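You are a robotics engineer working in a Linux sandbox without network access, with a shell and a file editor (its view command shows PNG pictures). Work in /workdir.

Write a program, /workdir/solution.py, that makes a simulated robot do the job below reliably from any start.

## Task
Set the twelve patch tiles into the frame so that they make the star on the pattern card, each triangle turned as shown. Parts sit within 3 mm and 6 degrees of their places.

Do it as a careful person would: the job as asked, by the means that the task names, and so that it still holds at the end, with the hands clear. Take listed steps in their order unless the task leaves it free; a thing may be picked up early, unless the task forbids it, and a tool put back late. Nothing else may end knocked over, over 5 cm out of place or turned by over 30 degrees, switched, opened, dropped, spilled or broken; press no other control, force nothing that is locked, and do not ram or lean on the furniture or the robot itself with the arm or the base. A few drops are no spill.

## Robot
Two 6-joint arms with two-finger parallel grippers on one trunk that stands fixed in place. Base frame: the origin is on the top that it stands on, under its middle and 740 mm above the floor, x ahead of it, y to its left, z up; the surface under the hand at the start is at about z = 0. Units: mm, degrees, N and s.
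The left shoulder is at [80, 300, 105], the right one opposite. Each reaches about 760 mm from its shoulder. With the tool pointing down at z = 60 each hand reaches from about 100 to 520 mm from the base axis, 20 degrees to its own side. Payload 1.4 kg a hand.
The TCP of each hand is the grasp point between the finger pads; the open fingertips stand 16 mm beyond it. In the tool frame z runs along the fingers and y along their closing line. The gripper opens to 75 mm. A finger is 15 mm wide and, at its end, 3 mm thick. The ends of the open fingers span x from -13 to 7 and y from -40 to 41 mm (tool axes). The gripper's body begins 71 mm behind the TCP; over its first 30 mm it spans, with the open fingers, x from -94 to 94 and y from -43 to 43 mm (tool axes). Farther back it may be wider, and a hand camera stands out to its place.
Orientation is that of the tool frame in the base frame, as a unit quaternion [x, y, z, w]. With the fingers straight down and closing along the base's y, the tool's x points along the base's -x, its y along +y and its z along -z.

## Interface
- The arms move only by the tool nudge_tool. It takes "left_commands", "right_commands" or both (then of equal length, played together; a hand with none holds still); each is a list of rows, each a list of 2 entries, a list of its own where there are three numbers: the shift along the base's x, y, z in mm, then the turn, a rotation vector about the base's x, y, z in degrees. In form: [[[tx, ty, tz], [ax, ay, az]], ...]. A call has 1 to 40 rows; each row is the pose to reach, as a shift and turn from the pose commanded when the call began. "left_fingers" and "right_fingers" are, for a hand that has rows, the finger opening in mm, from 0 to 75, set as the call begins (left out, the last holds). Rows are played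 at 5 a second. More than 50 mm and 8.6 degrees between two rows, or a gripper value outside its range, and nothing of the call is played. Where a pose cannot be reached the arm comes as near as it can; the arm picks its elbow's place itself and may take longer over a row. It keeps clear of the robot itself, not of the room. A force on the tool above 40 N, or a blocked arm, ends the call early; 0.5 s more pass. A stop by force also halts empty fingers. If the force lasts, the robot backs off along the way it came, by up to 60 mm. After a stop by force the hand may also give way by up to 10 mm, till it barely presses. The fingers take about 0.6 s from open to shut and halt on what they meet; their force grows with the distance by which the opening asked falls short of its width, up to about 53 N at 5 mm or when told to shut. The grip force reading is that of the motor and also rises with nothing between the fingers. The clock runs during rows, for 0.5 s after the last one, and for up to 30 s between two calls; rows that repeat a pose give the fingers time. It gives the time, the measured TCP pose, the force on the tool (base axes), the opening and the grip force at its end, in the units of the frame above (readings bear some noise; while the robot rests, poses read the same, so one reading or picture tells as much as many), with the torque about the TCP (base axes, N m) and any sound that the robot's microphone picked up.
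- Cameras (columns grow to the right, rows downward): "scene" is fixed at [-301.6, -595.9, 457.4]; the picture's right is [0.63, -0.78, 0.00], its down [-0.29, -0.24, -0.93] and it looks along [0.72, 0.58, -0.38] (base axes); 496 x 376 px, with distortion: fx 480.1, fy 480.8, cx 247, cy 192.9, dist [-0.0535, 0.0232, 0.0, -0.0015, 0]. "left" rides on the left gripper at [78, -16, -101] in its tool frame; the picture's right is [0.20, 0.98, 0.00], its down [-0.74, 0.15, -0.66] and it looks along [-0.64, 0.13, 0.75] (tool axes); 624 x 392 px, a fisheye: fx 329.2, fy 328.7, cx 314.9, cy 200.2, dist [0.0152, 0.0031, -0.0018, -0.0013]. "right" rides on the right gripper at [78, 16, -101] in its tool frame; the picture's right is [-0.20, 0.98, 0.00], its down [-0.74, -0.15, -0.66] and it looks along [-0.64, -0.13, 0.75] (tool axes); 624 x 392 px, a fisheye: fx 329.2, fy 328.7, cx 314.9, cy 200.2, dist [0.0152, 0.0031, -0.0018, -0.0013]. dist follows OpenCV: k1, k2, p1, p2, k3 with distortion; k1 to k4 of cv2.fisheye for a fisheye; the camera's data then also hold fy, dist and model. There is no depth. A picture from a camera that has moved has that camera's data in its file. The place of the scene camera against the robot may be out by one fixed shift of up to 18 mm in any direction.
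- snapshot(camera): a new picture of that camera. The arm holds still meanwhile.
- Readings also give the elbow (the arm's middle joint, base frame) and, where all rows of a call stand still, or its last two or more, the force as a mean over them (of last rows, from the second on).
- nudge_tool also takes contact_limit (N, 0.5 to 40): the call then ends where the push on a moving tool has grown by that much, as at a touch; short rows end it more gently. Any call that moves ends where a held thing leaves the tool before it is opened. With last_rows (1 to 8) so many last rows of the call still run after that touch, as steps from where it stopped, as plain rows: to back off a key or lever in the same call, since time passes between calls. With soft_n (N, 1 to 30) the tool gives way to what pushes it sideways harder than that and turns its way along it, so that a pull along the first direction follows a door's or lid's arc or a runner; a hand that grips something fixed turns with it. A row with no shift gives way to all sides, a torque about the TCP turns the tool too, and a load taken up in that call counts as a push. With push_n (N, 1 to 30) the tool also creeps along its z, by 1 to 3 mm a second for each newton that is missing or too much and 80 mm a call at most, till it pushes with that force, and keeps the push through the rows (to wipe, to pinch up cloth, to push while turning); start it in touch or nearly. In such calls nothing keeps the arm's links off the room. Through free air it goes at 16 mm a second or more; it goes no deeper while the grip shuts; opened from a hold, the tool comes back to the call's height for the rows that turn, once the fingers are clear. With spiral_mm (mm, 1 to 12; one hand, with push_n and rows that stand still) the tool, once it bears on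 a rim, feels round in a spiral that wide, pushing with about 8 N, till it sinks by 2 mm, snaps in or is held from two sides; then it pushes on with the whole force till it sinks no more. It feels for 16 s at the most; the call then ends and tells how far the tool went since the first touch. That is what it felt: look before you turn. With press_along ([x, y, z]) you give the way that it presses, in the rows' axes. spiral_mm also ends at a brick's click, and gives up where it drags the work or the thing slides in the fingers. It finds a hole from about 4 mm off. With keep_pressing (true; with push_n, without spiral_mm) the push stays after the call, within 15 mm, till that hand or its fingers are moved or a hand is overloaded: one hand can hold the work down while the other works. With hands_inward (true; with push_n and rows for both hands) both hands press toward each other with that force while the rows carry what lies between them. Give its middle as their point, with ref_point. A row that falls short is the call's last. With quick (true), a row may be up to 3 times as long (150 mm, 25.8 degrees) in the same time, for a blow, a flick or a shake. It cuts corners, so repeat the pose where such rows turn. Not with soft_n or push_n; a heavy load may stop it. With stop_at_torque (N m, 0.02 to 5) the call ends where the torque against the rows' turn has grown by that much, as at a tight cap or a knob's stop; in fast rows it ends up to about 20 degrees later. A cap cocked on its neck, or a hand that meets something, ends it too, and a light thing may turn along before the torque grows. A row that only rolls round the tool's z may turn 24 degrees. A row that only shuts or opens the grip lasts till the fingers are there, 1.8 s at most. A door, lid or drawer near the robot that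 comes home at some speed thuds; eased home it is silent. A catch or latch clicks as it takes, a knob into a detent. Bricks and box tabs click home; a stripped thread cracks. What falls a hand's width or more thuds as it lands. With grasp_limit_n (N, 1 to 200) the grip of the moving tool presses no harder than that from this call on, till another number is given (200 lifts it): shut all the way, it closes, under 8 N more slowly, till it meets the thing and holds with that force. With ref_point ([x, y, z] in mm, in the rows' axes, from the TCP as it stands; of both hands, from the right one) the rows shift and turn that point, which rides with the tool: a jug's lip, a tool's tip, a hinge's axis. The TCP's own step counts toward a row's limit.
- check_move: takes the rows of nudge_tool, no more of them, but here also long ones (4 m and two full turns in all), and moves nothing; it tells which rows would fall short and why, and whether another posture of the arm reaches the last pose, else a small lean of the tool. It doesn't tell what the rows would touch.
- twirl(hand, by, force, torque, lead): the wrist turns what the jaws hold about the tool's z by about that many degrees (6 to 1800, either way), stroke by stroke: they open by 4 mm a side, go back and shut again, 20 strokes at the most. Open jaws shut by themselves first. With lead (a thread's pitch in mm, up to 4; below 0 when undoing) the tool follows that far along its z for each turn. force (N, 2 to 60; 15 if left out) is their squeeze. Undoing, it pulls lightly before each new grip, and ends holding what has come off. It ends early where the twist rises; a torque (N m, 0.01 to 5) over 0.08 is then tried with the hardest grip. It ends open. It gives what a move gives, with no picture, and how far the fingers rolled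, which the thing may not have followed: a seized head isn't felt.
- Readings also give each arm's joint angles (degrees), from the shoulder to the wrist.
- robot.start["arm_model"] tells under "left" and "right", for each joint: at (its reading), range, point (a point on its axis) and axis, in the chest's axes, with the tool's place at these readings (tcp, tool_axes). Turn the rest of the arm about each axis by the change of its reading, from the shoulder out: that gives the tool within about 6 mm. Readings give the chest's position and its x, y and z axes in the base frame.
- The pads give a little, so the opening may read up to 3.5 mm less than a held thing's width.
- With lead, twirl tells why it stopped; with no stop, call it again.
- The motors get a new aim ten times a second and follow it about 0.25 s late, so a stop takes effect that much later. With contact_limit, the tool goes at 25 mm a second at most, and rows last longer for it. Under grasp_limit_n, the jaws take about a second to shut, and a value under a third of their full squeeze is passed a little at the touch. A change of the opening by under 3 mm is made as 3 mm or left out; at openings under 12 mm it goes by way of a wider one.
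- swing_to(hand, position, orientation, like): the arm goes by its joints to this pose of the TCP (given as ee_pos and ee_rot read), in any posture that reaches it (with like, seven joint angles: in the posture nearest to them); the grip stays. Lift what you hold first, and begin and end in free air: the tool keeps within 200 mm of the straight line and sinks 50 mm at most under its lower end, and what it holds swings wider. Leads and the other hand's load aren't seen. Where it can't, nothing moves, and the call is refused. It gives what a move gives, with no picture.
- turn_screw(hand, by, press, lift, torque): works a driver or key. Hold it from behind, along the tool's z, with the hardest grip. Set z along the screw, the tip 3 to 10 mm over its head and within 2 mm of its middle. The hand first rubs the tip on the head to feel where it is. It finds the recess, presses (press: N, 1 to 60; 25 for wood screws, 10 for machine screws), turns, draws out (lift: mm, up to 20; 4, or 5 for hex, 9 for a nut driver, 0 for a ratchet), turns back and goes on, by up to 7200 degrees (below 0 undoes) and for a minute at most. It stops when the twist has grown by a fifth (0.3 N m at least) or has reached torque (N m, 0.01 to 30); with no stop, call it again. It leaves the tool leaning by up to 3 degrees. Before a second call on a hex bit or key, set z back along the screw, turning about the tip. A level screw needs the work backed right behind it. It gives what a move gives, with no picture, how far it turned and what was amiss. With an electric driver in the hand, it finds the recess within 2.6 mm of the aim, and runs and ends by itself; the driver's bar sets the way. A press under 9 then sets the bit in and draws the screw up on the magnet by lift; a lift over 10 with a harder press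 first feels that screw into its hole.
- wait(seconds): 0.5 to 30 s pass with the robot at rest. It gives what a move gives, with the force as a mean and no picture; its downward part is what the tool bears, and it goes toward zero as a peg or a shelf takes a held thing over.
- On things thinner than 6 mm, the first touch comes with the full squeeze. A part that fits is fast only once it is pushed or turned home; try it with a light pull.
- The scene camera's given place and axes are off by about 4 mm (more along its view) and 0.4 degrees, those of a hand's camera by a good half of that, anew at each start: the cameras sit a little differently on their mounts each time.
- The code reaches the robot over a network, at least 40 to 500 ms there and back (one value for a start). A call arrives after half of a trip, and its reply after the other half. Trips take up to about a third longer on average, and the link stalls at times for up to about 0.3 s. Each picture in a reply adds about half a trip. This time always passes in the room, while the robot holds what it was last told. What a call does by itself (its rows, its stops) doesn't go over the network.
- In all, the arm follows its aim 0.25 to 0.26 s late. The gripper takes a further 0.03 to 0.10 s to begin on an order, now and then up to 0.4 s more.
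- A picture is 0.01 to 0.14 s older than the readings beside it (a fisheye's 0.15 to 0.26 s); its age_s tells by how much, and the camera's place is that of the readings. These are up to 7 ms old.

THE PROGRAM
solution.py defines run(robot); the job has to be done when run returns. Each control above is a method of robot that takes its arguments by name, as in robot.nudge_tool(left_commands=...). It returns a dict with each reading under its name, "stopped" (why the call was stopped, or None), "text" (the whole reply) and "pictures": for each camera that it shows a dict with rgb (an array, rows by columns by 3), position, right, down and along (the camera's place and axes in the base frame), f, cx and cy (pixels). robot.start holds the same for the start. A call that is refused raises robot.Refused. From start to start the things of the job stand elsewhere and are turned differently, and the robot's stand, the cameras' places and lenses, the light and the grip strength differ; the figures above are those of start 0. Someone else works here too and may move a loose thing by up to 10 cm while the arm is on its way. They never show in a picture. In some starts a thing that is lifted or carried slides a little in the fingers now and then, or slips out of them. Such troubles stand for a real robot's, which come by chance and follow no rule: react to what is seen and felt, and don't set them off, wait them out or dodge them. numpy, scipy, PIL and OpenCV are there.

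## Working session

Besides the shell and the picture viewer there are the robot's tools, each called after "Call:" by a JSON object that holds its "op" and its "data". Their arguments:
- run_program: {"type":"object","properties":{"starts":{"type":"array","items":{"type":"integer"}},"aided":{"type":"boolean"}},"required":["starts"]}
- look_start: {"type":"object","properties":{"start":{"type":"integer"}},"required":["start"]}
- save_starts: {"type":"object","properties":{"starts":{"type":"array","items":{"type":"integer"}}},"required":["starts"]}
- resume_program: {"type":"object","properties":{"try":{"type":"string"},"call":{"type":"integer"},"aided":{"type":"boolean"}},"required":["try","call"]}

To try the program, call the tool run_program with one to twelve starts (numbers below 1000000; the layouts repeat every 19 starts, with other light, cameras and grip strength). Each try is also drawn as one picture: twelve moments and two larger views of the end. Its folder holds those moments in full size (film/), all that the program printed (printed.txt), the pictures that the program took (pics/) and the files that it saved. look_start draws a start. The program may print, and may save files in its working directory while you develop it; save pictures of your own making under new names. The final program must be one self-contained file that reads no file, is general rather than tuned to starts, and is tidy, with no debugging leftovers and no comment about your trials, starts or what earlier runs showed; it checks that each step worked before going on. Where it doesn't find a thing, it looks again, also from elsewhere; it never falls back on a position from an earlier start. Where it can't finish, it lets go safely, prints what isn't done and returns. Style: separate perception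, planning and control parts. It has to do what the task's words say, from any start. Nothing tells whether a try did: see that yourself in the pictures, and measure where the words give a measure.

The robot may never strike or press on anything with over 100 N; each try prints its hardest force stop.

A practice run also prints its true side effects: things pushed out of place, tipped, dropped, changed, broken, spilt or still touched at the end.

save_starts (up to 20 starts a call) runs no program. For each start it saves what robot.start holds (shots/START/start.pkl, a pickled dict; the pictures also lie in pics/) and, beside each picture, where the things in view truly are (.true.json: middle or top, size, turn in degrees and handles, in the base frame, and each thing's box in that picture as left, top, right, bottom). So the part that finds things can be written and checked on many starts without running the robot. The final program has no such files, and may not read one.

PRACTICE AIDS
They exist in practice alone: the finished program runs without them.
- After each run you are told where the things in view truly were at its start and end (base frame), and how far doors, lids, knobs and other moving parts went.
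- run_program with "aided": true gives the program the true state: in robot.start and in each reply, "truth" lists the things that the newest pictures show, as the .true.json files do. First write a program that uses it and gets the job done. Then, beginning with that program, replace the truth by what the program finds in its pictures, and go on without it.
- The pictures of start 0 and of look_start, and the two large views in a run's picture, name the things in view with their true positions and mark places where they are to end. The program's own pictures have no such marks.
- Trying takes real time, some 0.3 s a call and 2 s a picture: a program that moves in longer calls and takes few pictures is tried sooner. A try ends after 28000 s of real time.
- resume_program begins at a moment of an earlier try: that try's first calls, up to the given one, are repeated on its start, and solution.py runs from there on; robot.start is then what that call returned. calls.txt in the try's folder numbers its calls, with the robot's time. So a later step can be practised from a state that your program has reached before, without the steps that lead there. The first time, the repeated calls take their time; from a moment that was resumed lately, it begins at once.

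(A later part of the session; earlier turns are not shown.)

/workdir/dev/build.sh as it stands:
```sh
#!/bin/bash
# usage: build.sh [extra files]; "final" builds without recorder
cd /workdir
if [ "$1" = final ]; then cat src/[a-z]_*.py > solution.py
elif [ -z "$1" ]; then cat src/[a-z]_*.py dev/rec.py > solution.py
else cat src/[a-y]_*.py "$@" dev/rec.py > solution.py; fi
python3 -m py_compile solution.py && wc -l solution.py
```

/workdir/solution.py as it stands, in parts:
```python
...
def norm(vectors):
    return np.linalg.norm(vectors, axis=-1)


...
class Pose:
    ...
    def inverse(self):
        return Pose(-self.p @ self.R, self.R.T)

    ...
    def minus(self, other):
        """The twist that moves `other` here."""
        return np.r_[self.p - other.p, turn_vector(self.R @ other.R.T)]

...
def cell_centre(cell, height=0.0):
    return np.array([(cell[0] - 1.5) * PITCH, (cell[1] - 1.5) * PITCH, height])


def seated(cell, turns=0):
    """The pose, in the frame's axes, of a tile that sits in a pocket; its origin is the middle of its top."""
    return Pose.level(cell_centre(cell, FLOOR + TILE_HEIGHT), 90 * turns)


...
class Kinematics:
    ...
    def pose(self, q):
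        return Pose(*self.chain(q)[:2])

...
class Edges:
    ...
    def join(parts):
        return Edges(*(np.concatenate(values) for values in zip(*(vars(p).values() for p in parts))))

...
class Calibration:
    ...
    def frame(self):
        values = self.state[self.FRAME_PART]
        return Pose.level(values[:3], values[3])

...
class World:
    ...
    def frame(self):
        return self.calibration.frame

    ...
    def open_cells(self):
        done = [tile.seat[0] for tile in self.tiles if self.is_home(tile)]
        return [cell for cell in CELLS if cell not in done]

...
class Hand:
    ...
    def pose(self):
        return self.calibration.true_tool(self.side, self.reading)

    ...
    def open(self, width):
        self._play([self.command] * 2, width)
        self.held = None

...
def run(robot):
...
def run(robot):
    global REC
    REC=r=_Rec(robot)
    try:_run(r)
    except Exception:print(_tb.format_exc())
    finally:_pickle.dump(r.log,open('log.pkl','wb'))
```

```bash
    def insert(self, hand, cell, turns):
        """Sets the held tile into a pocket; true once it is seen to be down in it."""
        for _ in range(3):
            seat = self.line_up(hand, cell, turns)
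            if seat is None:
                return False
            self.lower(hand, seat)
            self.world.calibration.loosen_frame(0.5, 0.15)
            if not hand.grips_tile:
                return False
            sight = self.look(hand)
            if sight.frame and sight.held and sight.held.minus(sight.frame @ seated(cell, turns))[2] < 3:
                return True
        return False

    def lower(self, hand, seat):
        hand.move([pose @ hand.held.pose.inverse() for pose in way_in(seat, hand.pose)], step=2, touching=True)

    def put_back(self, hand, place):
        """Lays the held tile down where it was taken."""
        if self.travel(hand, lifted(place) @ hand.held.pose.inverse()):
            hand.move([place @ hand.held.pose.inverse()], step=10, touching=True)

    def let_go(self, hand):
        """Opens the fingers, rises and looks what has become of the tile."""
        hand.open(self.RELEASE)
        hand.move([hand.pose.shifted(Z * max(0.0, CARRY_Z + 22 - hand.pose.p[2]))], step=12)
        self.look(hand)

    def carry(self, move):
        hand = self.hands[move.side]
        place = self.pick(hand, move)
        if place is None:
            return
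        if not (hand.grips_tile and self.insert(hand, move.cell, move.turns)) and hand.grips_tile:
            self.planner.shun(self.world.frame @ seated(move.cell, move.turns) @ move.grasp, 10)
            self.put_back(hand, place)
        self.let_go(hand)

    # ---- the whole ----

    def prepare(self):
        for hand in self.hands.values():
            self.find_frame(hand)
            if self.world.frame_known and not self.world.card:
                self.read_card(hand)
            if self.world.card:
                self.survey(hand)

    def work(self):
        """Does the job; gives None, or what isn't done."""
        for _ in range(2):
            if not self.world.card:
                self.prepare()
        if not self.world.card:
            return "no tile is set: " + ("the card can't be read" if self.world.frame_known else "no frame was found")
        missing, stuck = 0, 0
        for _ in range(self.MOST_MOVES):
            if self.world.tiles_missing() > missing:
                for hand in self.hands_in_turn():
                    self.survey(hand, thorough=True)
            missing = self.world.tiles_missing()
            if not self.world.open_cells() and self.inspect():
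                return None
            move = self.planner.next_move(self.busy and self.busy.side)
            if move:
                self.carry(move)
            elif stuck < 2:
                stuck, missing = stuck + 1, 0
                self.planner.shunned.clear()
                for hand in self.hands_in_turn():
                    self.find_frame(hand)
            else:
                break
        cells = ", ".join(f"row {4 - i} column {4 - j}" for i, j in self.world.open_cells())
        return f"no right tile sits in {cells}" if cells else None

    def finish(self):
        """Leaves the hands empty and clear of the work."""
        for hand in self.hands_in_turn():
            if hand.held:
                hand.move([hand.pose.shifted(-Z * max(0.0, hand.pose.p[2] - 45))], step=8, touching=True)
                self.let_go(hand)
        if self.busy:
            self.rest(self.busy)


def run(robot):
    job = Job(robot)
    try:
        undone = job.work()
    except robot.Refused as refusal:
        undone = f"the robot refused a call: {refusal}"
    job.finish()
    print(f"Not done: {undone}." if undone else "All twelve tiles sit in the frame as the card shows.")
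EOF
cat > src/k_insert.py <<'EOF'
HOVER = RIM - FLOOR + 5.0           # a tile waits so far above its seat, clear of the rim


def way_in(seat, tool):
    """Poses of a tile from above its pocket down into it.

    It dips one corner into the pocket, slides till that corner's two walls guide it, and levels as it sinks.
    """
    toward = seat.R @ np.sign(seat.local(tool.place(100 * X)) * [1, 1, 0] + 1e-6 * (X + Y))
    axis = unit(np.cross(Z, toward))
    rim = RIM - FLOOR
    steps = ((-1.8, HOVER, 3.5), (-1.8, rim - 1.5, 3.5), (0, rim - 1.5, 3.5), (1.8, rim - 2, 3.5),
             (1.8, 1, 1.5), (0.5, -1.5, 0), (0, -1.5, 0))
    return [seat.moved(np.r_[toward * shift + height * Z, axis * dip]) for shift, height, dip in steps]


EOF
cat > dev/rec.py <<'EOF'


# ---- development recorder ----
import pickle as _pickle, traceback as _tb
np.set_printoptions(suppress=True,linewidth=200,precision=2)
def _slim(o):
    if not o.get('pictures'):return o
    return {**o,'pictures':{c:{k:v for k,v in p.items() if k!='rgb'} for c,p in o['pictures'].items()}}
class _Rec:
    def __init__(s,robot):
        s._r=robot;s.start=robot.start;s.Refused=robot.Refused;s.log=[('start',{},_slim(robot.start))];s.last=robot.start
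    def __getattr__(s,n):
        f=getattr(s._r,n)
        def g(**k):
            try:o=f(**k)
            except s.Refused as e:
                s.log.append((n,k,{'refused':str(e)}));print('REFUSED',n,e);raise
            s.log.append((n,k,_slim(o)));s.last=o
            if o.get('stopped') or (n=='nudge_tool' and 'out of reach' in o['text']):print('  [call %d]'%(len(s.log)-1),str(o.get('stopped'))[:90],[l[-100:] for l in o['text'].split('\n') if 'reach' in l])
            return o
        return g
_run=run
def run(robot):
    global REC
    REC=r=_Rec(robot)
    try:_run(r)
    except Exception:print(_tb.format_exc())
    finally:_pickle.dump(r.log,open('log.pkl','wb'))
EOF
dev/build.sh
cat > dev/t11.py <<'EOF'
from load import *
import json,time
exec(open('../src/z_job.py').read())
PAT={(0, 1): ('blue', 3), (0, 2): ('blue', 0), (1, 0): ('blue', 1), (1, 1): ('red', 1), (1, 2): ('red', 0), (1, 3): ('blue', 2), (2, 0): ('blue', 0), (2, 1): ('red', 2), (2, 2): ('red', 3), (2, 3): ('blue', 3), (3, 1): ('blue', 2), (3, 2): ('blue', 1)}
for s in range(19):
    st=pickle.load(open(f'../shots/{s}/start.pkl','rb'));H=('left','right')
    T={}
    for f in glob.glob(f'../shots/{s}/pics/*.true.json'):
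        d=json.load(open(f));d=d if isinstance(d,list) else d.get('things',d)
        for t in d:T[t['name'],tuple(t['centre'])]=t
    T=list(T.values())
    cal=Calibration({h:Kinematics(st,h) for h in H},{h:read_mount(st,h) for h in H});w=World(cal)
    F=[t for t in T if t['name']=='patch frame'][0]['centre'];cal.set_frame(Pose([F[0],F[1],8]))
    C=([t for t in T if 'pattern card' in t['name']]or[{'centre':[F[0]+275,F[1],0],'yaw':-90}])[0]
    w.card=Card(Pose([C['centre'][0]-22,C['centre'][1]-52,134],turn((C['yaw']+90)*Z)@turn(-65*Y)),PAT)
    w.tiles=[Tile(t['name'].split()[0],Pose.level([*t['centre'][:2],27],t['yaw']+180)) for t in T if 'patch tile' in t['name']]
    pl=Planner(w);out=[];side='right';t0=time.time();worst=99;n=len(w.tiles)
    while (m:=pl.next_move(side)) and len(out)<20:
        side=m.side;seat=w.frame@seated(m.cell,m.turns)
        a,b=lifted(m.tile.pose)@m.grasp,lifted(seat)@m.grasp
        cal.joints[side]=cal.joints_for(side,[a])[0];w.tiles.remove(m.tile);way=pl.way(side,a,b,m.grasp.inverse());worst=min(worst,pl.margins(side,way).min())
        pitch=np.degrees(np.arcsin(-m.grasp.R[2,0]*-1))
        w.tiles.append(Tile(m.tile.colour,seat,100,(m.cell,m.turns)))
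        out.append('%s%d%d:%d%s'%(side[0],*m.cell,round(-pitch),'' if w.is_home(w.tiles[-1]) else '*'))
    print(s,F[:2],n,len(w.open_cells()),' '.join(out),'way margin %.1f'%worst,'%.1fs'%((time.time()-t0)/len(out)))
EOF
cd dev && python3 t11.py
```

```text
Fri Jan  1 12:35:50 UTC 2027
/dev/vda        252G  1.7G   80G   3% /
1508 solution.py
0 [345.0, 30.0] 12 0 r31:10 r20:0 r21:10 r10:0 r11:0 r01:0 l32:10 l23:0 l22:0 l13:0 l12:0 l02:0 way margin 5.6 0.4s
1 [345.0, 30.0] 12 0 r31:10 r20:10 r21:10 r10:0 r11:0 r01:0 l32:10 l23:0 l22:0 l12:0 l13:0 l02:0 way margin 5.6 0.3s
2 [345.0, 30.0] 12 0 r31:10 r20:0 r21:10 r10:0 r11:0 r01:0 l32:10 l23:0 l22:0 l13:0 l12:0 l02:0 way margin 5.5 0.4s
3 [295.0, -70.0] 12 0 r31:0 r20:0 r21:0 r10:0 r11:0 r01:0 l32:10 l23:0 l22:10 l13:0 l12:0 l02:0 way margin 8.9 0.3s
4 [295.0, 30.0] 12 0 r31:10 r20:0 r21:0 r11:0 r10:0 r01:0 l32:0 l23:0 l22:0 l13:0 l12:0 l02:0 way margin 4.8 0.3s
5 [345.0, -70.0] 12 0 r31:0 r32:10 r20:0 r21:0 r10:0 r12:0 l23:0 l22:10 l13:0 l11:10 l02:0 l01:0 way margin 7.0 0.4s
6 [295.0, -20.0] 12 0 r31:0 r21:0 r20:0 r10:0 r11:0 r01:0 l32:10 l23:0 l22:0 l13:0 l12:0 l02:0 way margin 5.6 0.3s
7 [295.0, -20.0] 12 0 r31:0 r21:0 r20:0 r10:0 r11:0 r01:0 l32:10 l23:0 l22:0 l13:0 l12:0 l02:0 way margin 10.5 0.3s
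8 [345.0, -20.0] 12 0 r31:10 r20:0 r21:0 r10:0 r11:0 r01:0 l32:10 l23:0 l22:10 l13:0 l12:0 l02:0 way margin 8.3 0.4s
9 [295.0, -20.0] 12 0 r31:0 r20:0 r21:0 r10:0 r11:0 r01:0 l32:10 l23:0 l22:0 l13:0 l12:0 l02:0 way margin 10.4 0.3s
10 [345.0, -20.0] 12 0 r31:10 r20:0 r21:0 r10:0 r11:0 r01:0 l32:10 l23:0 l22:10 l13:0 l12:0 l02:0 way margin 6.4 0.3s
11 [345.0, -70.0] 12 0 r31:0 r20:0 r21:0 r11:0 r10:0 r01:0 l32:18 l23:0 l22:10 l13:0 l12:0 l02:0 way margin 7.5 0.4s
12 [345.0, 30.0] 12 0 r31:10 r20:0 r21:10 r10:0 r11:0 r01:0 l32:10 l23:0 l22:0 l13:0 l12:0 l02:0 way margin 5.7 0.4s
13 [345.0, -70.0] 11 1 r31:0 r20:0 r21:0 r10:0 r11:10 r01:0 l23:0 l22:10 l13:0 l12:10 l02:0 way margin 7.8 0.3s
14 [345.0, 30.0] 12 0 r31:10 r20:0 r21:10 r10:0 r11:0 r01:0 l32:10 l23:0 l22:10 l13:0 l12:0 l02:0 way margin 5.5 0.3s
15 [345.0, -70.0] 11 1 r31:10 r20:0 r21:0 r10:0 r11:0 r01:0 l23:10 l22:10 l13:0 l12:0 l02:0 way margin 7.5 0.3s
16 [295.0, 30.0] 11 1 r20:0 r21:0 r10:0 r12:0 r01:0 l32:0 l23:0 l22:0 l13:0 l11:0 l02:0 way margin 10.6 0.3s
17 [345.0, 30.0] 12 0 r31:10 r20:0 r21:10 r10:0 r11:0 r01:0 l32:10 l23:0 l22:0 l13:0 l12:0 l02:0 way margin 5.7 0.4s
18 [345.0, -70.0] 12 0 r31:0 r32:10 r21:0 r20:0 r10:0 r11:0 l23:0 l22:10 l13:0 l12:0 l02:0 l01:0 way margin 7.1 0.4s
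```

```bash
cd /workdir && dev/build.sh
```

```text
1508 solution.py
```

Call:
{"op": "run_program", "data": {"starts": [0,3]}}

```text
start 0: the program ran to its end; ended at 1109 s after 638 calls; force stops 0; side effects: none; picture: runs/007_start0/film.png
truly, at the start (base frame, mm): red patch tile middle [430.0, -165.0, 18.0], turned -83.0 degrees; blue patch tile middle [470.0, -252.0, 18.0], turned -166.0 degrees; blue patch tile middle [457.0, 234.0, 18.0], turned 158.0 degrees; red patch tile middle [265.0, 210.0, 18.0], turned -176.0 degrees; blue patch tile middle [339.0, 236.0, 18.0], turned 176.0 degrees; blue patch tile middle [301.0, -321.0, 18.0], turned -81.0 degrees; red patch tile middle [289.0, 335.0, 18.0], turned 135.0 degrees; blue patch tile middle [378.0, -351.0, 18.0], turned 102.0 degrees; blue patch tile middle [201.0, -309.0, 18.0], turned 178.0 degrees; red patch tile middle [495.0, -323.0, 18.0], turned -80.0 degrees; blue patch tile middle [411.0, 389.0, 18.0], turned -91.0 degrees; blue patch tile middle [299.0, 411.0, 18.0], turned -31.0 degrees; patch frame middle [345.0, 30.0, 23.0], turned -90.0 degrees; purple work board middle [345.0, 30.0, 4.0], turned -90.0 degrees; star pattern card middle [626.0, -26.0, 133.0], turned -91.0 degrees
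truly, at the end (base frame, mm): red patch tile middle [314.0, 0.0, 28.0], turned -90.0 degrees; blue patch tile middle [255.0, 60.0, 28.0], turned 180.0 degrees; blue patch tile middle [314.0, 120.0, 28.0], turned 0.0 degrees; red patch tile middle [375.0, 60.0, 28.0], turned 90.0 degrees; blue patch tile middle [374.0, 120.0, 28.0], turned 90.0 degrees; blue patch tile middle [314.0, -60.0, 28.0], turned -90.0 degrees; red patch tile middle [315.0, 60.0, 28.0], turned -180.0 degrees; blue patch tile middle [255.0, 0.0, 28.0], turned 90.0 degrees; blue patch tile middle [375.0, -60.0, 28.0], turned 180.0 degrees; red patch tile middle [375.0, 0.0, 28.0], turned 0.0 degrees; blue patch tile middle [435.0, 60.0, 28.0], turned -90.0 degrees; blue patch tile middle [434.0, 0.0, 28.0], turned 0.0 degrees; patch frame middle [345.0, 30.0, 23.0], turned -90.0 degrees; purple work board middle [345.0, 30.0, 4.0], turned -90.0 degrees
All twelve tiles sit in the frame as the card shows.

start 3: the program ran to its end; ended at 1306 s after 701 calls; force stops 0; side effects: none; picture: runs/007_start3/film.png
truly, at the start (base frame, mm): red patch tile middle [435.0, -249.0, 18.0], turned 115.0 degrees; blue patch tile middle [437.0, -396.0, 18.0], turned 132.0 degrees; blue patch tile middle [380.0, 125.0, 18.0], turned -179.0 degrees; red patch tile middle [442.0, 297.0, 18.0], turned 78.0 degrees; blue patch tile middle [282.0, 294.0, 18.0], turned 58.0 degrees; blue patch tile middle [306.0, -353.0, 18.0], turned 155.0 degrees; red patch tile middle [364.0, 240.0, 18.0], turned -105.0 degrees; blue patch tile middle [352.0, -446.0, 18.0], turned 27.0 degrees; blue patch tile middle [233.0, -389.0, 18.0], turned -68.0 degrees; red patch tile middle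 [170.0, -238.0, 18.0], turned -97.0 degrees; blue patch tile middle [192.0, 158.0, 18.0], turned -46.0 degrees; blue patch tile middle [202.0, 267.0, 18.0], turned -8.0 degrees; pin box middle [345.0, -415.0, -105.0], turned -96.0 degrees; patch frame middle [295.0, -70.0, 23.0], turned -90.0 degrees; purple work board middle [295.0, -70.0, 4.0], turned -90.0 degrees; round tape measure middle [250.0, -410.0, -105.0], turned -50.0 degrees
truly, at the end (base frame, mm): red patch tile middle [325.0, -100.0, 28.0], turned 0.0 degrees; blue patch tile middle [385.0, -41.0, 28.0], turned -90.0 degrees; blue patch tile middle [374.0, 125.0, 18.0], turned -179.0 degrees; red patch tile middle [325.0, -41.0, 28.0], turned 90.0 degrees; blue patch tile middle [326.0, 20.0, 28.0], turned 90.0 degrees; blue patch tile middle [325.0, -160.0, 28.0], turned 180.0 degrees; red patch tile middle [265.0, -41.0, 28.0], turned -179.0 degrees; blue patch tile middle [385.0, -100.0, 28.0], turned 0.0 degrees; blue patch tile middle [265.0, -161.0, 28.0], turned -91.0 degrees; red patch tile middle [264.0, -100.0, 28.0], turned -90.0 degrees; blue patch tile middle [207.0, -41.0, 31.0], turned 180.0 degrees; blue patch tile middle [265.0, 20.0, 28.0], turned 0.0 degrees; round tape measure middle [250.0, -410.0, -105.0], turned -50.0 degrees; pin box middle [345.0, -415.0, -105.0], turned -96.0 degrees; teal work board middle [250.0, -415.0, -118.0], turned -90.0 degrees; patch frame middle [295.0, -71.0, 23.0], turned -90.0 degrees
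  [call 124] None [" as the arm can: row 1 (row 1: the arm would meet the robot's body; short by 2.0 mm and 3.0 degrees)"]
  [call 125] None [" as the arm can: row 2 (row 2: the arm would meet the robot's body; short by 3.0 mm and 4.0 degrees)"]
  [call 126] None [" as the arm can: row 2 (row 2: the arm would meet the robot's body; short by 3.0 mm and 4.0 degrees)"]
Not done: no right tile sits in row 4 column 3, row 4 column 2.
```

```bash
cd /workdir/dev && cat > replay.py <<'EOF'
"""replay.py RUN START [first last] : re-runs the try's own program on its recorded replies, with a trace"""
import sys,glob,pickle,cv2,numpy as np,os,types,time
np.set_printoptions(suppress=True,linewidth=220,precision=1)
class End(Exception):pass
def folder(run,start):return glob.glob('/workdir/runs/%03d_start%s'%(run,start))[0]
def load_log(d):
    L=pickle.load(open(d+'/log.pkl','rb'));P=sorted((f for f in glob.glob(d+'/pics/*.png') if not os.path.basename(f).startswith('000_')),key=lambda f:int(os.path.basename(f).split('_')[0]))
    it=iter(P);files={i:next(it) for i,(n,k,o) in enumerate(L) if n=='snapshot'}
    return L,files
class Fake:
    class Refused(Exception):pass
    def __init__(s,d):s.L,s.files=load_log(d);s.i=0;s.start=s.L[0][2];s.stop=None
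    def __getattr__(s,n):
        def g(**k):
            s.i+=1
            if s.i>=len(s.L) or (s.stop and s.i>s.stop):raise End
            m,kk,o=s.L[s.i]
            if m!=n:print('DIVERGED at',s.i,m,n);raise End
            if 'refused' in o:raise s.Refused(o['refused'])
            if n=='snapshot':
                c=k['camera'];o={**o,'pictures':{c:{**o['pictures'][c],'rgb':cv2.imread(s.files[s.i])[...,::-1]}}}
            else:s.last=o
            return o
        return g
def program(d,current=False):
    src=''.join(open(f).read() for f in sorted(glob.glob('/workdir/src/[a-z]_*.py'))) if current else open(d+'/solution.py').read().split('# ---- development recorder')[0]
    M=types.ModuleType('sol');sys.modules['sol']=M;exec(compile(src,'sol','exec'),M.__dict__);return M
def wrap_method(C,name,after,before=None):
    f=getattr(C,name)
    def g(*a,**k):
        b=before(*a,**k) if before else None
        r=f(*a,**k);after(r,b,*a,**k);return r
    setattr(C,name,g)
def trace(M,R,out):
    P=lambda *a:print('%4d'%R.i,*a,file=out)
    S={}
    def w(C,n,after,before=None):
        if hasattr(C,n):wrap_method(C,n,after,before)
    w(M,'fit_frame',lambda r,b,*a:S.setdefault('ff',[]).append('%d/%d'%(r.matched,r.in_sight)))
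    w(M.Calibration,'surprise',lambda r,b,*a:S.setdefault('ff',[]).append('s%.1f'%r))
    def looked(r,b,job,hand):
        W=job.world;x=''
        if hand.held:
            x='held None'
            if r.held:
                x='held'+str(hand.held.pose.p)
                if r.frame:
                    l=r.frame.inverse()@r.held;c=min(M.CELLS,key=lambda c:M.norm(l.p[:2]-M.cell_centre(c)[:2]));x+=' rel'+str(l.minus(M.seated(c,round(l.yaw/90))))
        P('    look',hand.side[0],os.path.basename(R.files[R.i])[:-4],hand.pose.p,'frame',bool(r.frame),*S.pop('ff',[]),'seen',len(r.tiles),'known',len(W.tiles),'open',len(W.open_cells()) if W.card else '',x,'F',np.array(R.last[hand.side+'_contact_force']))
    w(M.Job,'look',looked)
    w(M.Job,'carry',lambda *a:None,lambda job,m:P('MOVE',m.side,m.tile.colour,m.tile.pose.p,'yaw %.0f tilt %.1f'%(m.tile.pose.yaw,m.tile.pose.tilt),m.tile.seat,'->',m.cell,m.turns,'pitch %.0f'%np.degrees(np.arcsin(np.hypot(*m.grasp.R[:2,2])))))
    for n in('pick','line_up','insert','close_on','inspect','sight_tile','find_frame'):
        w(M.Job,n,lambda r,b,*a,n=n:(n not in('sight_tile','close_on','line_up') or not r) and P('  '+n,bool(r)))
    for n in('put_back','survey','read_card'):w(M.Job,n,lambda *a,**k:None,lambda *a,n=n,**k:P('  '+n))
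    w(M.Job,'travel',lambda r,b,job,hand,goal,*a,**k:r or P('  travel failed',goal and goal.p))
    w(M.Hand,'can_follow',lambda r,*a:r or P('  cannot follow'))
    w(M.Hand,'shut',lambda r,b,h:P('    shut',h.opening))
if __name__=='__main__':
    d=folder(int(sys.argv[1]),sys.argv[2]);R=Fake(d);M=program(d);out=open('/tmp/trace_%s_%s.txt'%(sys.argv[1],sys.argv[2]),'w');trace(M,R,out)
    if len(sys.argv)>3:R.stop=int(sys.argv[3])
    try:M.run(R)
    except End:pass
EOF
export OMP_NUM_THREADS=1 OPENBLAS_NUM_THREADS=1; time (python3 replay.py 7 0 & python3 replay.py 7 3; wait); head -75 /tmp/trace_7_0.txt | cut -c1-200
```

```text
   2     look l 002_left [249.4 150.  125.6] frame False 143/224 85/187 50/56 48/64 seen 0 known 0 open   F [ 1.7 -1.7  0.7]
   4     look l 005_left [320.6 146.8 125.1] frame True 231/239 seen 0 known 0 open   F [-2.7  2.1 -0.8]
   6     look l 008_left [220.3 100.3 123.9] frame True 480/485 s1.1 seen 0 known 0 open   F [ 1.4 -1.   1. ]
   6   find_frame True
   6   read_card
   8   survey
  10     look l 013_left [320.6 178.1 116.6] frame True 526/549 s1.7 seen 3 known 3 open 12  F [-3.   1.2 -1.4]
  12     look l 015_left [340.5 375.6 115. ] frame False 68/68 seen 2 known 4 open 12  F [-4.5  0.7 -3. ]
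  14     look l 018_left [252.6 351.5 114.5] frame False 83/143 seen 5 known 6 open 12  F [1.9 0.8 0.5]
  16     look l 020_left [226.  183.5 114.8] frame True 323/339 s1.9 seen 6 known 6 open 12  F [ 0.1 -0.5  1.1]
  19     look r 024_right [ 253.8 -142.8  124.5] frame True 522/579 s1.5 seen 4 known 10 open 12  F [0.3 1.  0.7]
  21     look r 027_right [ 317.9 -138.4  124.5] frame True 367/393 s1.3 seen 2 known 10 open 12  F [-1.9 -1.2 -1.4]
  21   find_frame True
  21   survey
  23     look r 029_right [ 326.3 -178.6  115.2] frame True 544/568 s2.1 seen 4 known 11 open 12  F [ 1.   1.  -0.7]
  25     look r 032_right [ 341.4 -374.7  115. ] frame False 0/0 seen 4 known 11 open 12  F [-1.2  0.2 -0.6]
  27     look r 034_right [ 252.5 -352.1  114.8] frame False 0/9 seen 4 known 12 open 12  F [ 1.8 -0.9  0.9]
  27 MOVE right blue [ 206.6 -308.1   27.5] yaw -1 tilt 3.2 None -> (2, 0) 0 pitch 0Traceback (most recent call last):
  File "/workdir/dev/replay.py", line 61, in <module>
    try:M.run(R)
        ~~~~~^^^
  File "sol", line 1476, in run
  File "sol", line 1452, in work
  File "/workdir/dev/replay.py", line 32, in g
    r=f(*a,**k);after(r,b,*a,**k);return r
  File "sol", line 1417, in carry
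  File "/workdir/dev/replay.py", line 32, in g
    r=f(*a,**k);after(r,b,*a,**k);return r
  File "sol", line 1334, in pick
  File "/workdir/dev/replay.py", line 32, in g
    r=f(*a,**k);after(r,b,*a,**k);return r
  File "sol", line 1324, in sight_tile
  File "/workdir/dev/replay.py", line 32, in g
    r=f(*a,**k);after(r,b,*a,**k);return r
                ~~~~~^^^^^^^^^^^^
  File "/workdir/dev/replay.py", line 49, in looked
    P('    look',hand.side[0],os.path.basename(R.files[R.i])[:-4],hand.pose.p,'frame',bool(r.frame),*S.pop('ff',[]),'seen',len(r.tiles),'known',len(W.tiles),'open',len(W.open_cells()) if W.card else '',x,'F',np.array(R.last[hand.side+'_contact_force']))
                                                                                                                                                                                                                         ~~~~~~^^^^^^^^^^^^^^^^^^^^^^^^^^^^
KeyError: 'right_contact_force'
Traceback (most recent call last):
  File "/workdir/dev/replay.py", line 61, in <module>
    try:M.run(R)
        ~~~~~^^^
  File "sol", line 1476, in run
  File "sol", line 1452, in work
  File "/workdir/dev/replay.py", line 32, in g
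    r=f(*a,**k);after(r,b,*a,**k);return r
  File "sol", line 1417, in carry
  File "/workdir/dev/replay.py", line 32, in g
    r=f(*a,**k);after(r,b,*a,**k);return r
  File "sol", line 1334, in pick
  File "/workdir/dev/replay.py", line 32, in g
    r=f(*a,**k);after(r,b,*a,**k);return r
  File "sol", line 1324, in sight_tile
  File "/workdir/dev/replay.py", line 32, in g
    r=f(*a,**k);after(r,b,*a,**k);return r
                ~~~~~^^^^^^^^^^^^
  File "/workdir/dev/replay.py", line 49, in looked
    P('    look',hand.side[0],os.path.basename(R.files[R.i])[:-4],hand.pose.p,'frame',bool(r.frame),*S.pop('ff',[]),'seen',len(r.tiles),'known',len(W.tiles),'open',len(W.open_cells()) if W.card else '',x,'F',np.array(R.last[hand.side+'_contact_force']))
                                                                                                                                                                                                                         ~~~~~~^^^^^^^^^^^^^^^^^^^^^^^^^^^^
KeyError: 'right_contact_force'

real	0m11.233s
user	0m16.679s
sys	0m0.397s
```

```bash
cd /workdir/dev && sed -i "s/            else:s.last=o/            elif 'clock' in o and 'left_ee_pos' in o:s.last=o/" replay.py && export OMP_NUM_THREADS=1 OPENBLAS_NUM_THREADS=1; (python3 replay.py 7 0 & python3 replay.py 7 3; wait) 2>&1 | tail -5; sed -n 17,75p /tmp/trace_7_0.txt | cut -c1-190 | sed 's/ known [0-9]* open [0-9]*//'
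```

```text
All twelve tiles sit in the frame as the card shows.
Not done: no right tile sits in row 4 column 3, row 4 column 2.
  27     look r 034_right [ 252.5 -352.1  114.8] frame False 0/9 seen 4  F [ 1.8 -0.9  0.9]
  27 MOVE right blue [ 206.6 -308.1   27.5] yaw -1 tilt 3.2 None -> (2, 0) 0 pitch 0
  30     look r 038_right [ 207.1 -307.    77.3] frame False 0/4 seen 3  F [ 0.9 -0.2  0. ]
  32     look r 040_right [ 209.2 -309.2   33.5] frame False 0/0 seen 2  F [-0.2 -1.   0.4]
  34     shut 43.3
  35   pick True
  37     look r 047_right [380.  -57.3  77.2] frame True 405/416 s0.4 seen 0 held[-3.7 -0.2  6.2] rel[ 1.2  0.5 33.9 -0.8 -0.5 -0.1] F [-2.2 -2.7 -0.8]
  39     look r 049_right [377.2 -58.9  53.1] frame True 370/388 s1.2 seen 0 held[-3.8 -0.   6.2] rel[-1.9 -0.9  9.8 -0.7  0.3 -0. ] F [-0.3 -0.1  0.1]
  41     look r 051_right [379.2 -57.2  54.4] frame True 371/387 s0.8 seen 0 held[-3.4 -0.1  6. ] rel[ 0.2  0.6 11.3  0.   0.2 -0.2] F [1.7 1.9 1.6]
  43     look r 054_right [379.7 -58.9  47.6] frame True 343/359 s1.9 seen 0 held[-3.6 -0.1  6.1] rel[ 1.  -0.9  4.5  0.1 -0.5  0.2] F [ 3.   3.6 11.1]
  45     look r 056_right [380.3 -58.6  74. ] frame True 402/416 s3.1 seen 0 held[-3.7 -0.2  6.2] rel[ 1.9 -0.2 30.8  0.1 -0.4  0.1] F [-0.1 -0.3 -1.3]
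  47     look r 058_right [377.8 -59.2  56.9] frame True 379/393 s0.7 seen 0 held[-3.5 -0.2  5.9] rel[-0.7 -0.9 14.1 -0.   0.2 -0.1] F [0.7 0.4 1.4]
  49     look r 060_right [378.6 -58.8  53.6] frame True 369/384 s2.0 seen 0 held[-3.5 -0.2  6. ] rel[ 0.3 -0.  10.7  0.   0.3 -0.1] F [3.1 3.6 1.4]
  51     look r 063_right [378.3 -56.9  41.4] frame True 323/334 s1.9 seen 0 held None F [-4.8 -4.8 -1.9]
  53     look r 065_right [378.  -57.9  75. ] frame True 407/423 s1.7 seen 0 held[-3.6 -0.4  6.3] rel[ 0.1  0.6 31.8  0.2 -0.3 -0.1] F [ 2.   1.1 -0.8]
  55     look r 067_right [377.  -59.   56.9] frame True 377/396 s1.1 seen 0 held[-3.3 -0.2  5.7] rel[-1.1 -0.6 14.3 -0.3  0.2 -0. ] F [2.6 1.3 0.6]
  57     look r 070_right [378.1 -58.2  53.1] frame True 371/384 s1.4 seen 0 held[-3.3 -0.2  5.7] rel[-0.2  0.2 10.5 -0.4  0.3  0.1] F [-1.8 -1.6 -0.9]
  59     look r 072_right [378.2 -56.9  41.3] frame True 326/335 s1.7 seen 0 held[-4.  -0.5  6.7] rel[ 1.2  2.  -2.4  1.7 -0.   0.6] F [-3.9 -2.2 -0.8]
  59   insert True
  62     look r 076_right [377.1 -56.9  71.8] frame True 426/458 s0.9 seen 1  F [ 1.1  0.7 -1.2]
  62 MOVE right red [ 504.7 -315.3   24.6] yaw 102 tilt 0.3 None -> (2, 1) 2 pitch 10
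  65     look r 080_right [ 501.4 -317.2   79.5] frame False 0/1 seen 2  F [ 5.4 -1.   1.1]
  67     look r 082_right [ 497.3 -314.5   31.3] frame False 0/0 seen 2  F [-0.1 -0.4  1.1]
  68     shut 42.9
  69   pick True
  71     look r 087_right [376.3  -0.1  78.2] frame True 329/351 s1.1 seen 1 held None F [-4.2 -2.8 -2.4]
  71   line_up False
  71   insert False
  71   put_back
  76     look r 093_right [ 498.8 -314.5   72.8] frame False 0/0 seen 2  F [-0.4 -0.4 -1. ]
  76 MOVE right red [ 503.5 -314.2   23.1] yaw 101 tilt 0.6 None -> (2, 1) 2 pitch 10
  79     look r 097_right [ 503.  -308.6   78.5] frame False 0/0 seen 3  F [-6.   1.1 -1. ]
  81     look r 099_right [ 500.5 -312.2   29.8] frame False 0/0 seen 2  F [ 4.5 -0.7  1.3]
  82     shut 42.9
  83   pick True
  85     look r 104_right [373.    5.5  78.4] frame True 269/273 s0.4 seen 2 held[-4.  -0.7  8.8] rel[ 2.1 -0.2 33.5 -0.1 -1.5  0.1] F [-3.6 -3.2 -0.6]
  87     look r 106_right [370.2   5.   56.3] frame True 279/287 s2.0 seen 2 held[-4.1 -0.6  9.1] rel[-0.8 -0.3 10.9  0.3 -0.2  0.1] F [1.4 1.9 0.1]
  89     look r 109_right [370.6   5.9  48.1] frame True 262/276 s2.4 seen 2 held[-4.  -0.6  9. ] rel[-0.1 -0.1  2.8  0.4  0.  -0.2] F [1.5 2.4 6.3]
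  89   insert True
  92     look r 112_right [369.7   5.1  70.6] frame True 284/323 s1.8 seen 3  F [-0.4  1.  -1.1]
  92 MOVE left red [376.4   5.5  38.3] yaw -179 tilt 9.5 None -> (2, 1) 2 pitch 10
  96     look l 117_left [377.8   3.5  76.9] frame True 294/304 s1.1 seen 4  F [-4.8  4.5 -1.4]
  98     look l 119_left [372.4   7.5  43.2] frame True 265/275 s2.1 seen 3  F [-2.1  1.6  0.3]
 100     shut 42.9
 101   pick True
 103     look l 125_left [371.5   4.9  75.5] frame True 274/278 s1.5 seen 2 held[-2.7  0.8 11. ] rel[-0.3  1.8 28.1  0.3 -0.2  0. ] F [ 3.3 -2.7 -0.2]
 105     look l 127_left [371.5   3.3  60. ] frame True 265/277 s1.0 seen 2 held[-2.9  0.8 11.4] rel[-0.1  0.1 12.1  0.1 -0.3 -0.2] F [ 1.1 -0.7  0.9]
 107     look l 130_left [371.9   2.5  50.6] frame True 258/278 s2.0 seen 2 held[-2.9  0.8 11.5] rel[-0.2 -1.4  2.7 -0.4 -0.5  0.1] F [ 2.1 -0.8  7.3]
 107   insert True
 110     look l 133_left [373.1   1.3  74. ] frame True 289/324 s1.1 seen 4  F [-2.4  2.2 -0.2]
 110 MOVE left red [377.3   4.7  38.5] yaw -177 tilt 9.6 None -> (2, 1) 2 pitch 10
 113     look l 136_left [379.7   3.5  78.5] frame True 298/305 s0.9 seen 4  F [-7.1  4.3 -1.9]
 115     look l 138_left [372.7   7.5  44. ] frame True 269/279 s2.9 seen 3  F [ 2.4 -1.8  0.8]
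 117     shut 42.9
 118   pick True
 120     look l 144_left [370.7   4.9  76.7] frame True 277/280 s0.8 seen 3 held[-4.5  0.8 10.2] rel[ 0.3  1.2 30.1  0.2 -0.5 -0.4] F [ 3.2 -2.7  0.7]
 122     look l 146_left [370.5   3.8  59.3] frame True 269/281 s1.2 seen 2 held[-4.7  0.8 10.6] rel[ 0.4  0.2 12.5  0.1 -0.4 -0.1] F [ 1.3 -0.9  1.7]
 124     look l 149_left [373.9   3.7  45.7] frame True 263/275 s1.5 seen 2 held[-5.1  0.9 11. ] rel[ 4.1 -0.2 -1.4  0.2 -1.3  0.4] F [-1.5  1.4  0.5]
 124   insert True
```

```bash
cd /workdir/dev && for s in 0 3; do f=/tmp/trace_7_$s.txt; echo start $s; for k in MOVE "held None" "pick False" "insert True" "insert False" "sight_tile False" "travel failed" "cannot follow" "close_on False" survey; do echo -n "$k: $(grep -c "$k" $f); "; done; echo; done; grep -h "held None" /tmp/trace_7_0.txt | awk '{print $4}' | tr '\n' ' '; echo; grep -h "held None" /tmp/trace_7_3.txt | awk '{print $4}' | tr '\n' ' '; echo; grep MOVE /tmp/trace_7_3.txt | cut -c1-110 | tail -32
```

```text
start 0
MOVE: 38; held None: 17; pick False: 4; insert True: 15; insert False: 19; sight_tile False: 1; travel failed: 0; cannot follow: 0; close_on False: 0; survey: 2; 
start 3
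MOVE: 45; held None: 15; pick False: 7; insert True: 22; insert False: 16; sight_tile False: 0; travel failed: 1; cannot follow: 0; close_on False: 0; survey: 4; 
063_right 087_right 262_left 280_left 384_right 417_left 435_right 451_right 466_right 499_right 537_right 567_right 586_right 588_right 602_right 617_right 654_right 
073_right 165_right 310_right 325_right 340_right 410_left 551_right 590_left 621_left 635_left 673_left 687_left 721_right 737_right 752_right 
 212 MOVE right red [ 337.5 -106.3   38.9] yaw 178 tilt 9.4 None -> (2, 1) 2 pitch 0
 228 MOVE right red [ 337.9 -106.2   38.7] yaw 178 tilt 9.3 None -> (2, 1) 2 pitch 10
 245 MOVE right red [ 336.8 -107.    39. ] yaw 178 tilt 9.8 None -> (2, 1) 2 pitch 0
 262 MOVE right blue [ 240.6 -396.4   25.8] yaw 111 tilt 0.7 None -> (1, 0) 1 pitch 0
 276 MOVE right blue [ 238.6 -393.4   26.2] yaw 111 tilt 0.3 None -> (1, 0) 1 pitch 0
 290 MOVE right blue [ 238.1 -392.5   27.4] yaw 111 tilt 0.9 None -> (1, 0) 1 pitch 10
 304 MOVE right red [ 178.8 -241.4   26.8] yaw 81 tilt 0.6 None -> (1, 1) 1 pitch 0
 321 MOVE right red [ 276.5 -104.9   39.5] yaw 89 tilt 10.3 None -> (1, 1) 1 pitch 0
 337 MOVE right blue [ 238.1 -391.9   26.5] yaw 110 tilt 0.3 None -> (1, 0) 1 pitch 15
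 353 MOVE left blue [223.8 265.5  26.2] yaw 173 tilt 1.2 None -> (2, 3) 3 pitch 0
 370 MOVE right blue [ 401.2 -111.3   34. ] yaw 178 tilt 1.5 None -> (3, 1) 2 pitch 0
 374 MOVE left blue [396.9 116.8  27.2] yaw -1 tilt 1.1 None -> (2, 3) 3 pitch 10
 400 MOVE left blue [300.6 227.3  26. ] yaw -123 tilt 0.4 None -> (2, 3) 3 pitch 0
 417 MOVE left red [463.5 288.8  25.7] yaw -103 tilt 0.5 None -> (2, 2) 3 pitch 10
 436 MOVE right red [336.6 -47.6  38.6] yaw -91 tilt 10.1 None -> (2, 2) 3 pitch 10
 454 MOVE right red [334.6 -47.6  39.1] yaw -91 tilt 11.0 None -> (2, 2) 3 pitch 10
 470 MOVE right red [338.7 -48.   39. ] yaw -92 tilt 10.0 None -> (2, 2) 3 pitch 10
 486 MOVE right red [338.6 -47.8  38.9] yaw -92 tilt 9.8 None -> (2, 2) 3 pitch 10
 509 MOVE right red [338.5 -46.8  38.7] yaw -91 tilt 9.7 None -> (2, 2) 3 pitch 10
 525 MOVE right red [336.4 -95.7  19.3] yaw 178 tilt 0.5 None -> (2, 1) 2 pitch 10
 528 MOVE left blue [210.3 154.2  27.4] yaw 133 tilt 0.5 None -> (1, 3) 2 pitch 0
 543 MOVE left blue [220.7 265.6  26. ] yaw 172 tilt 0.5 None -> (1, 3) 2 pitch 0
 559 MOVE left red [384.8 232.5  26.7] yaw 74 tilt 0.5 None -> (1, 2) 0 pitch 0
 573 MOVE left red [382.2 236.9  24.8] yaw 74 tilt 0.1 None -> (1, 2) 0 pitch 10
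 587 MOVE left red [382.7 237.4  24.9] yaw 74 tilt 0.6 None -> (1, 2) 0 pitch 10
 604 MOVE right blue [403.3 -47.   33.7] yaw 89 tilt 1.4 None -> (3, 2) 1 pitch 10
 608 MOVE left blue [394.5 118.9  25.2] yaw -0 tilt 0.4 None -> (0, 2) 0 pitch 0
 623 MOVE left blue [208.7 155.8  26.2] yaw 133 tilt 0.3 None -> (0, 2) 0 pitch 0
 637 MOVE left blue [207.7 156.9  26.9] yaw 133 tilt 0.4 None -> (0, 2) 0 pitch 0
 653 MOVE right blue [220.5 -43.5  39.3] yaw -1 tilt 10.3 None -> (0, 1) 3 pitch 0
 670 MOVE right blue [219.  -43.4  39.4] yaw -1 tilt 10.4 None -> (0, 1) 3 pitch 0
 685 MOVE right blue [219.  -44.4  40. ] yaw -1 tilt 10.5 None -> (0, 2) 0 pitch 0
```

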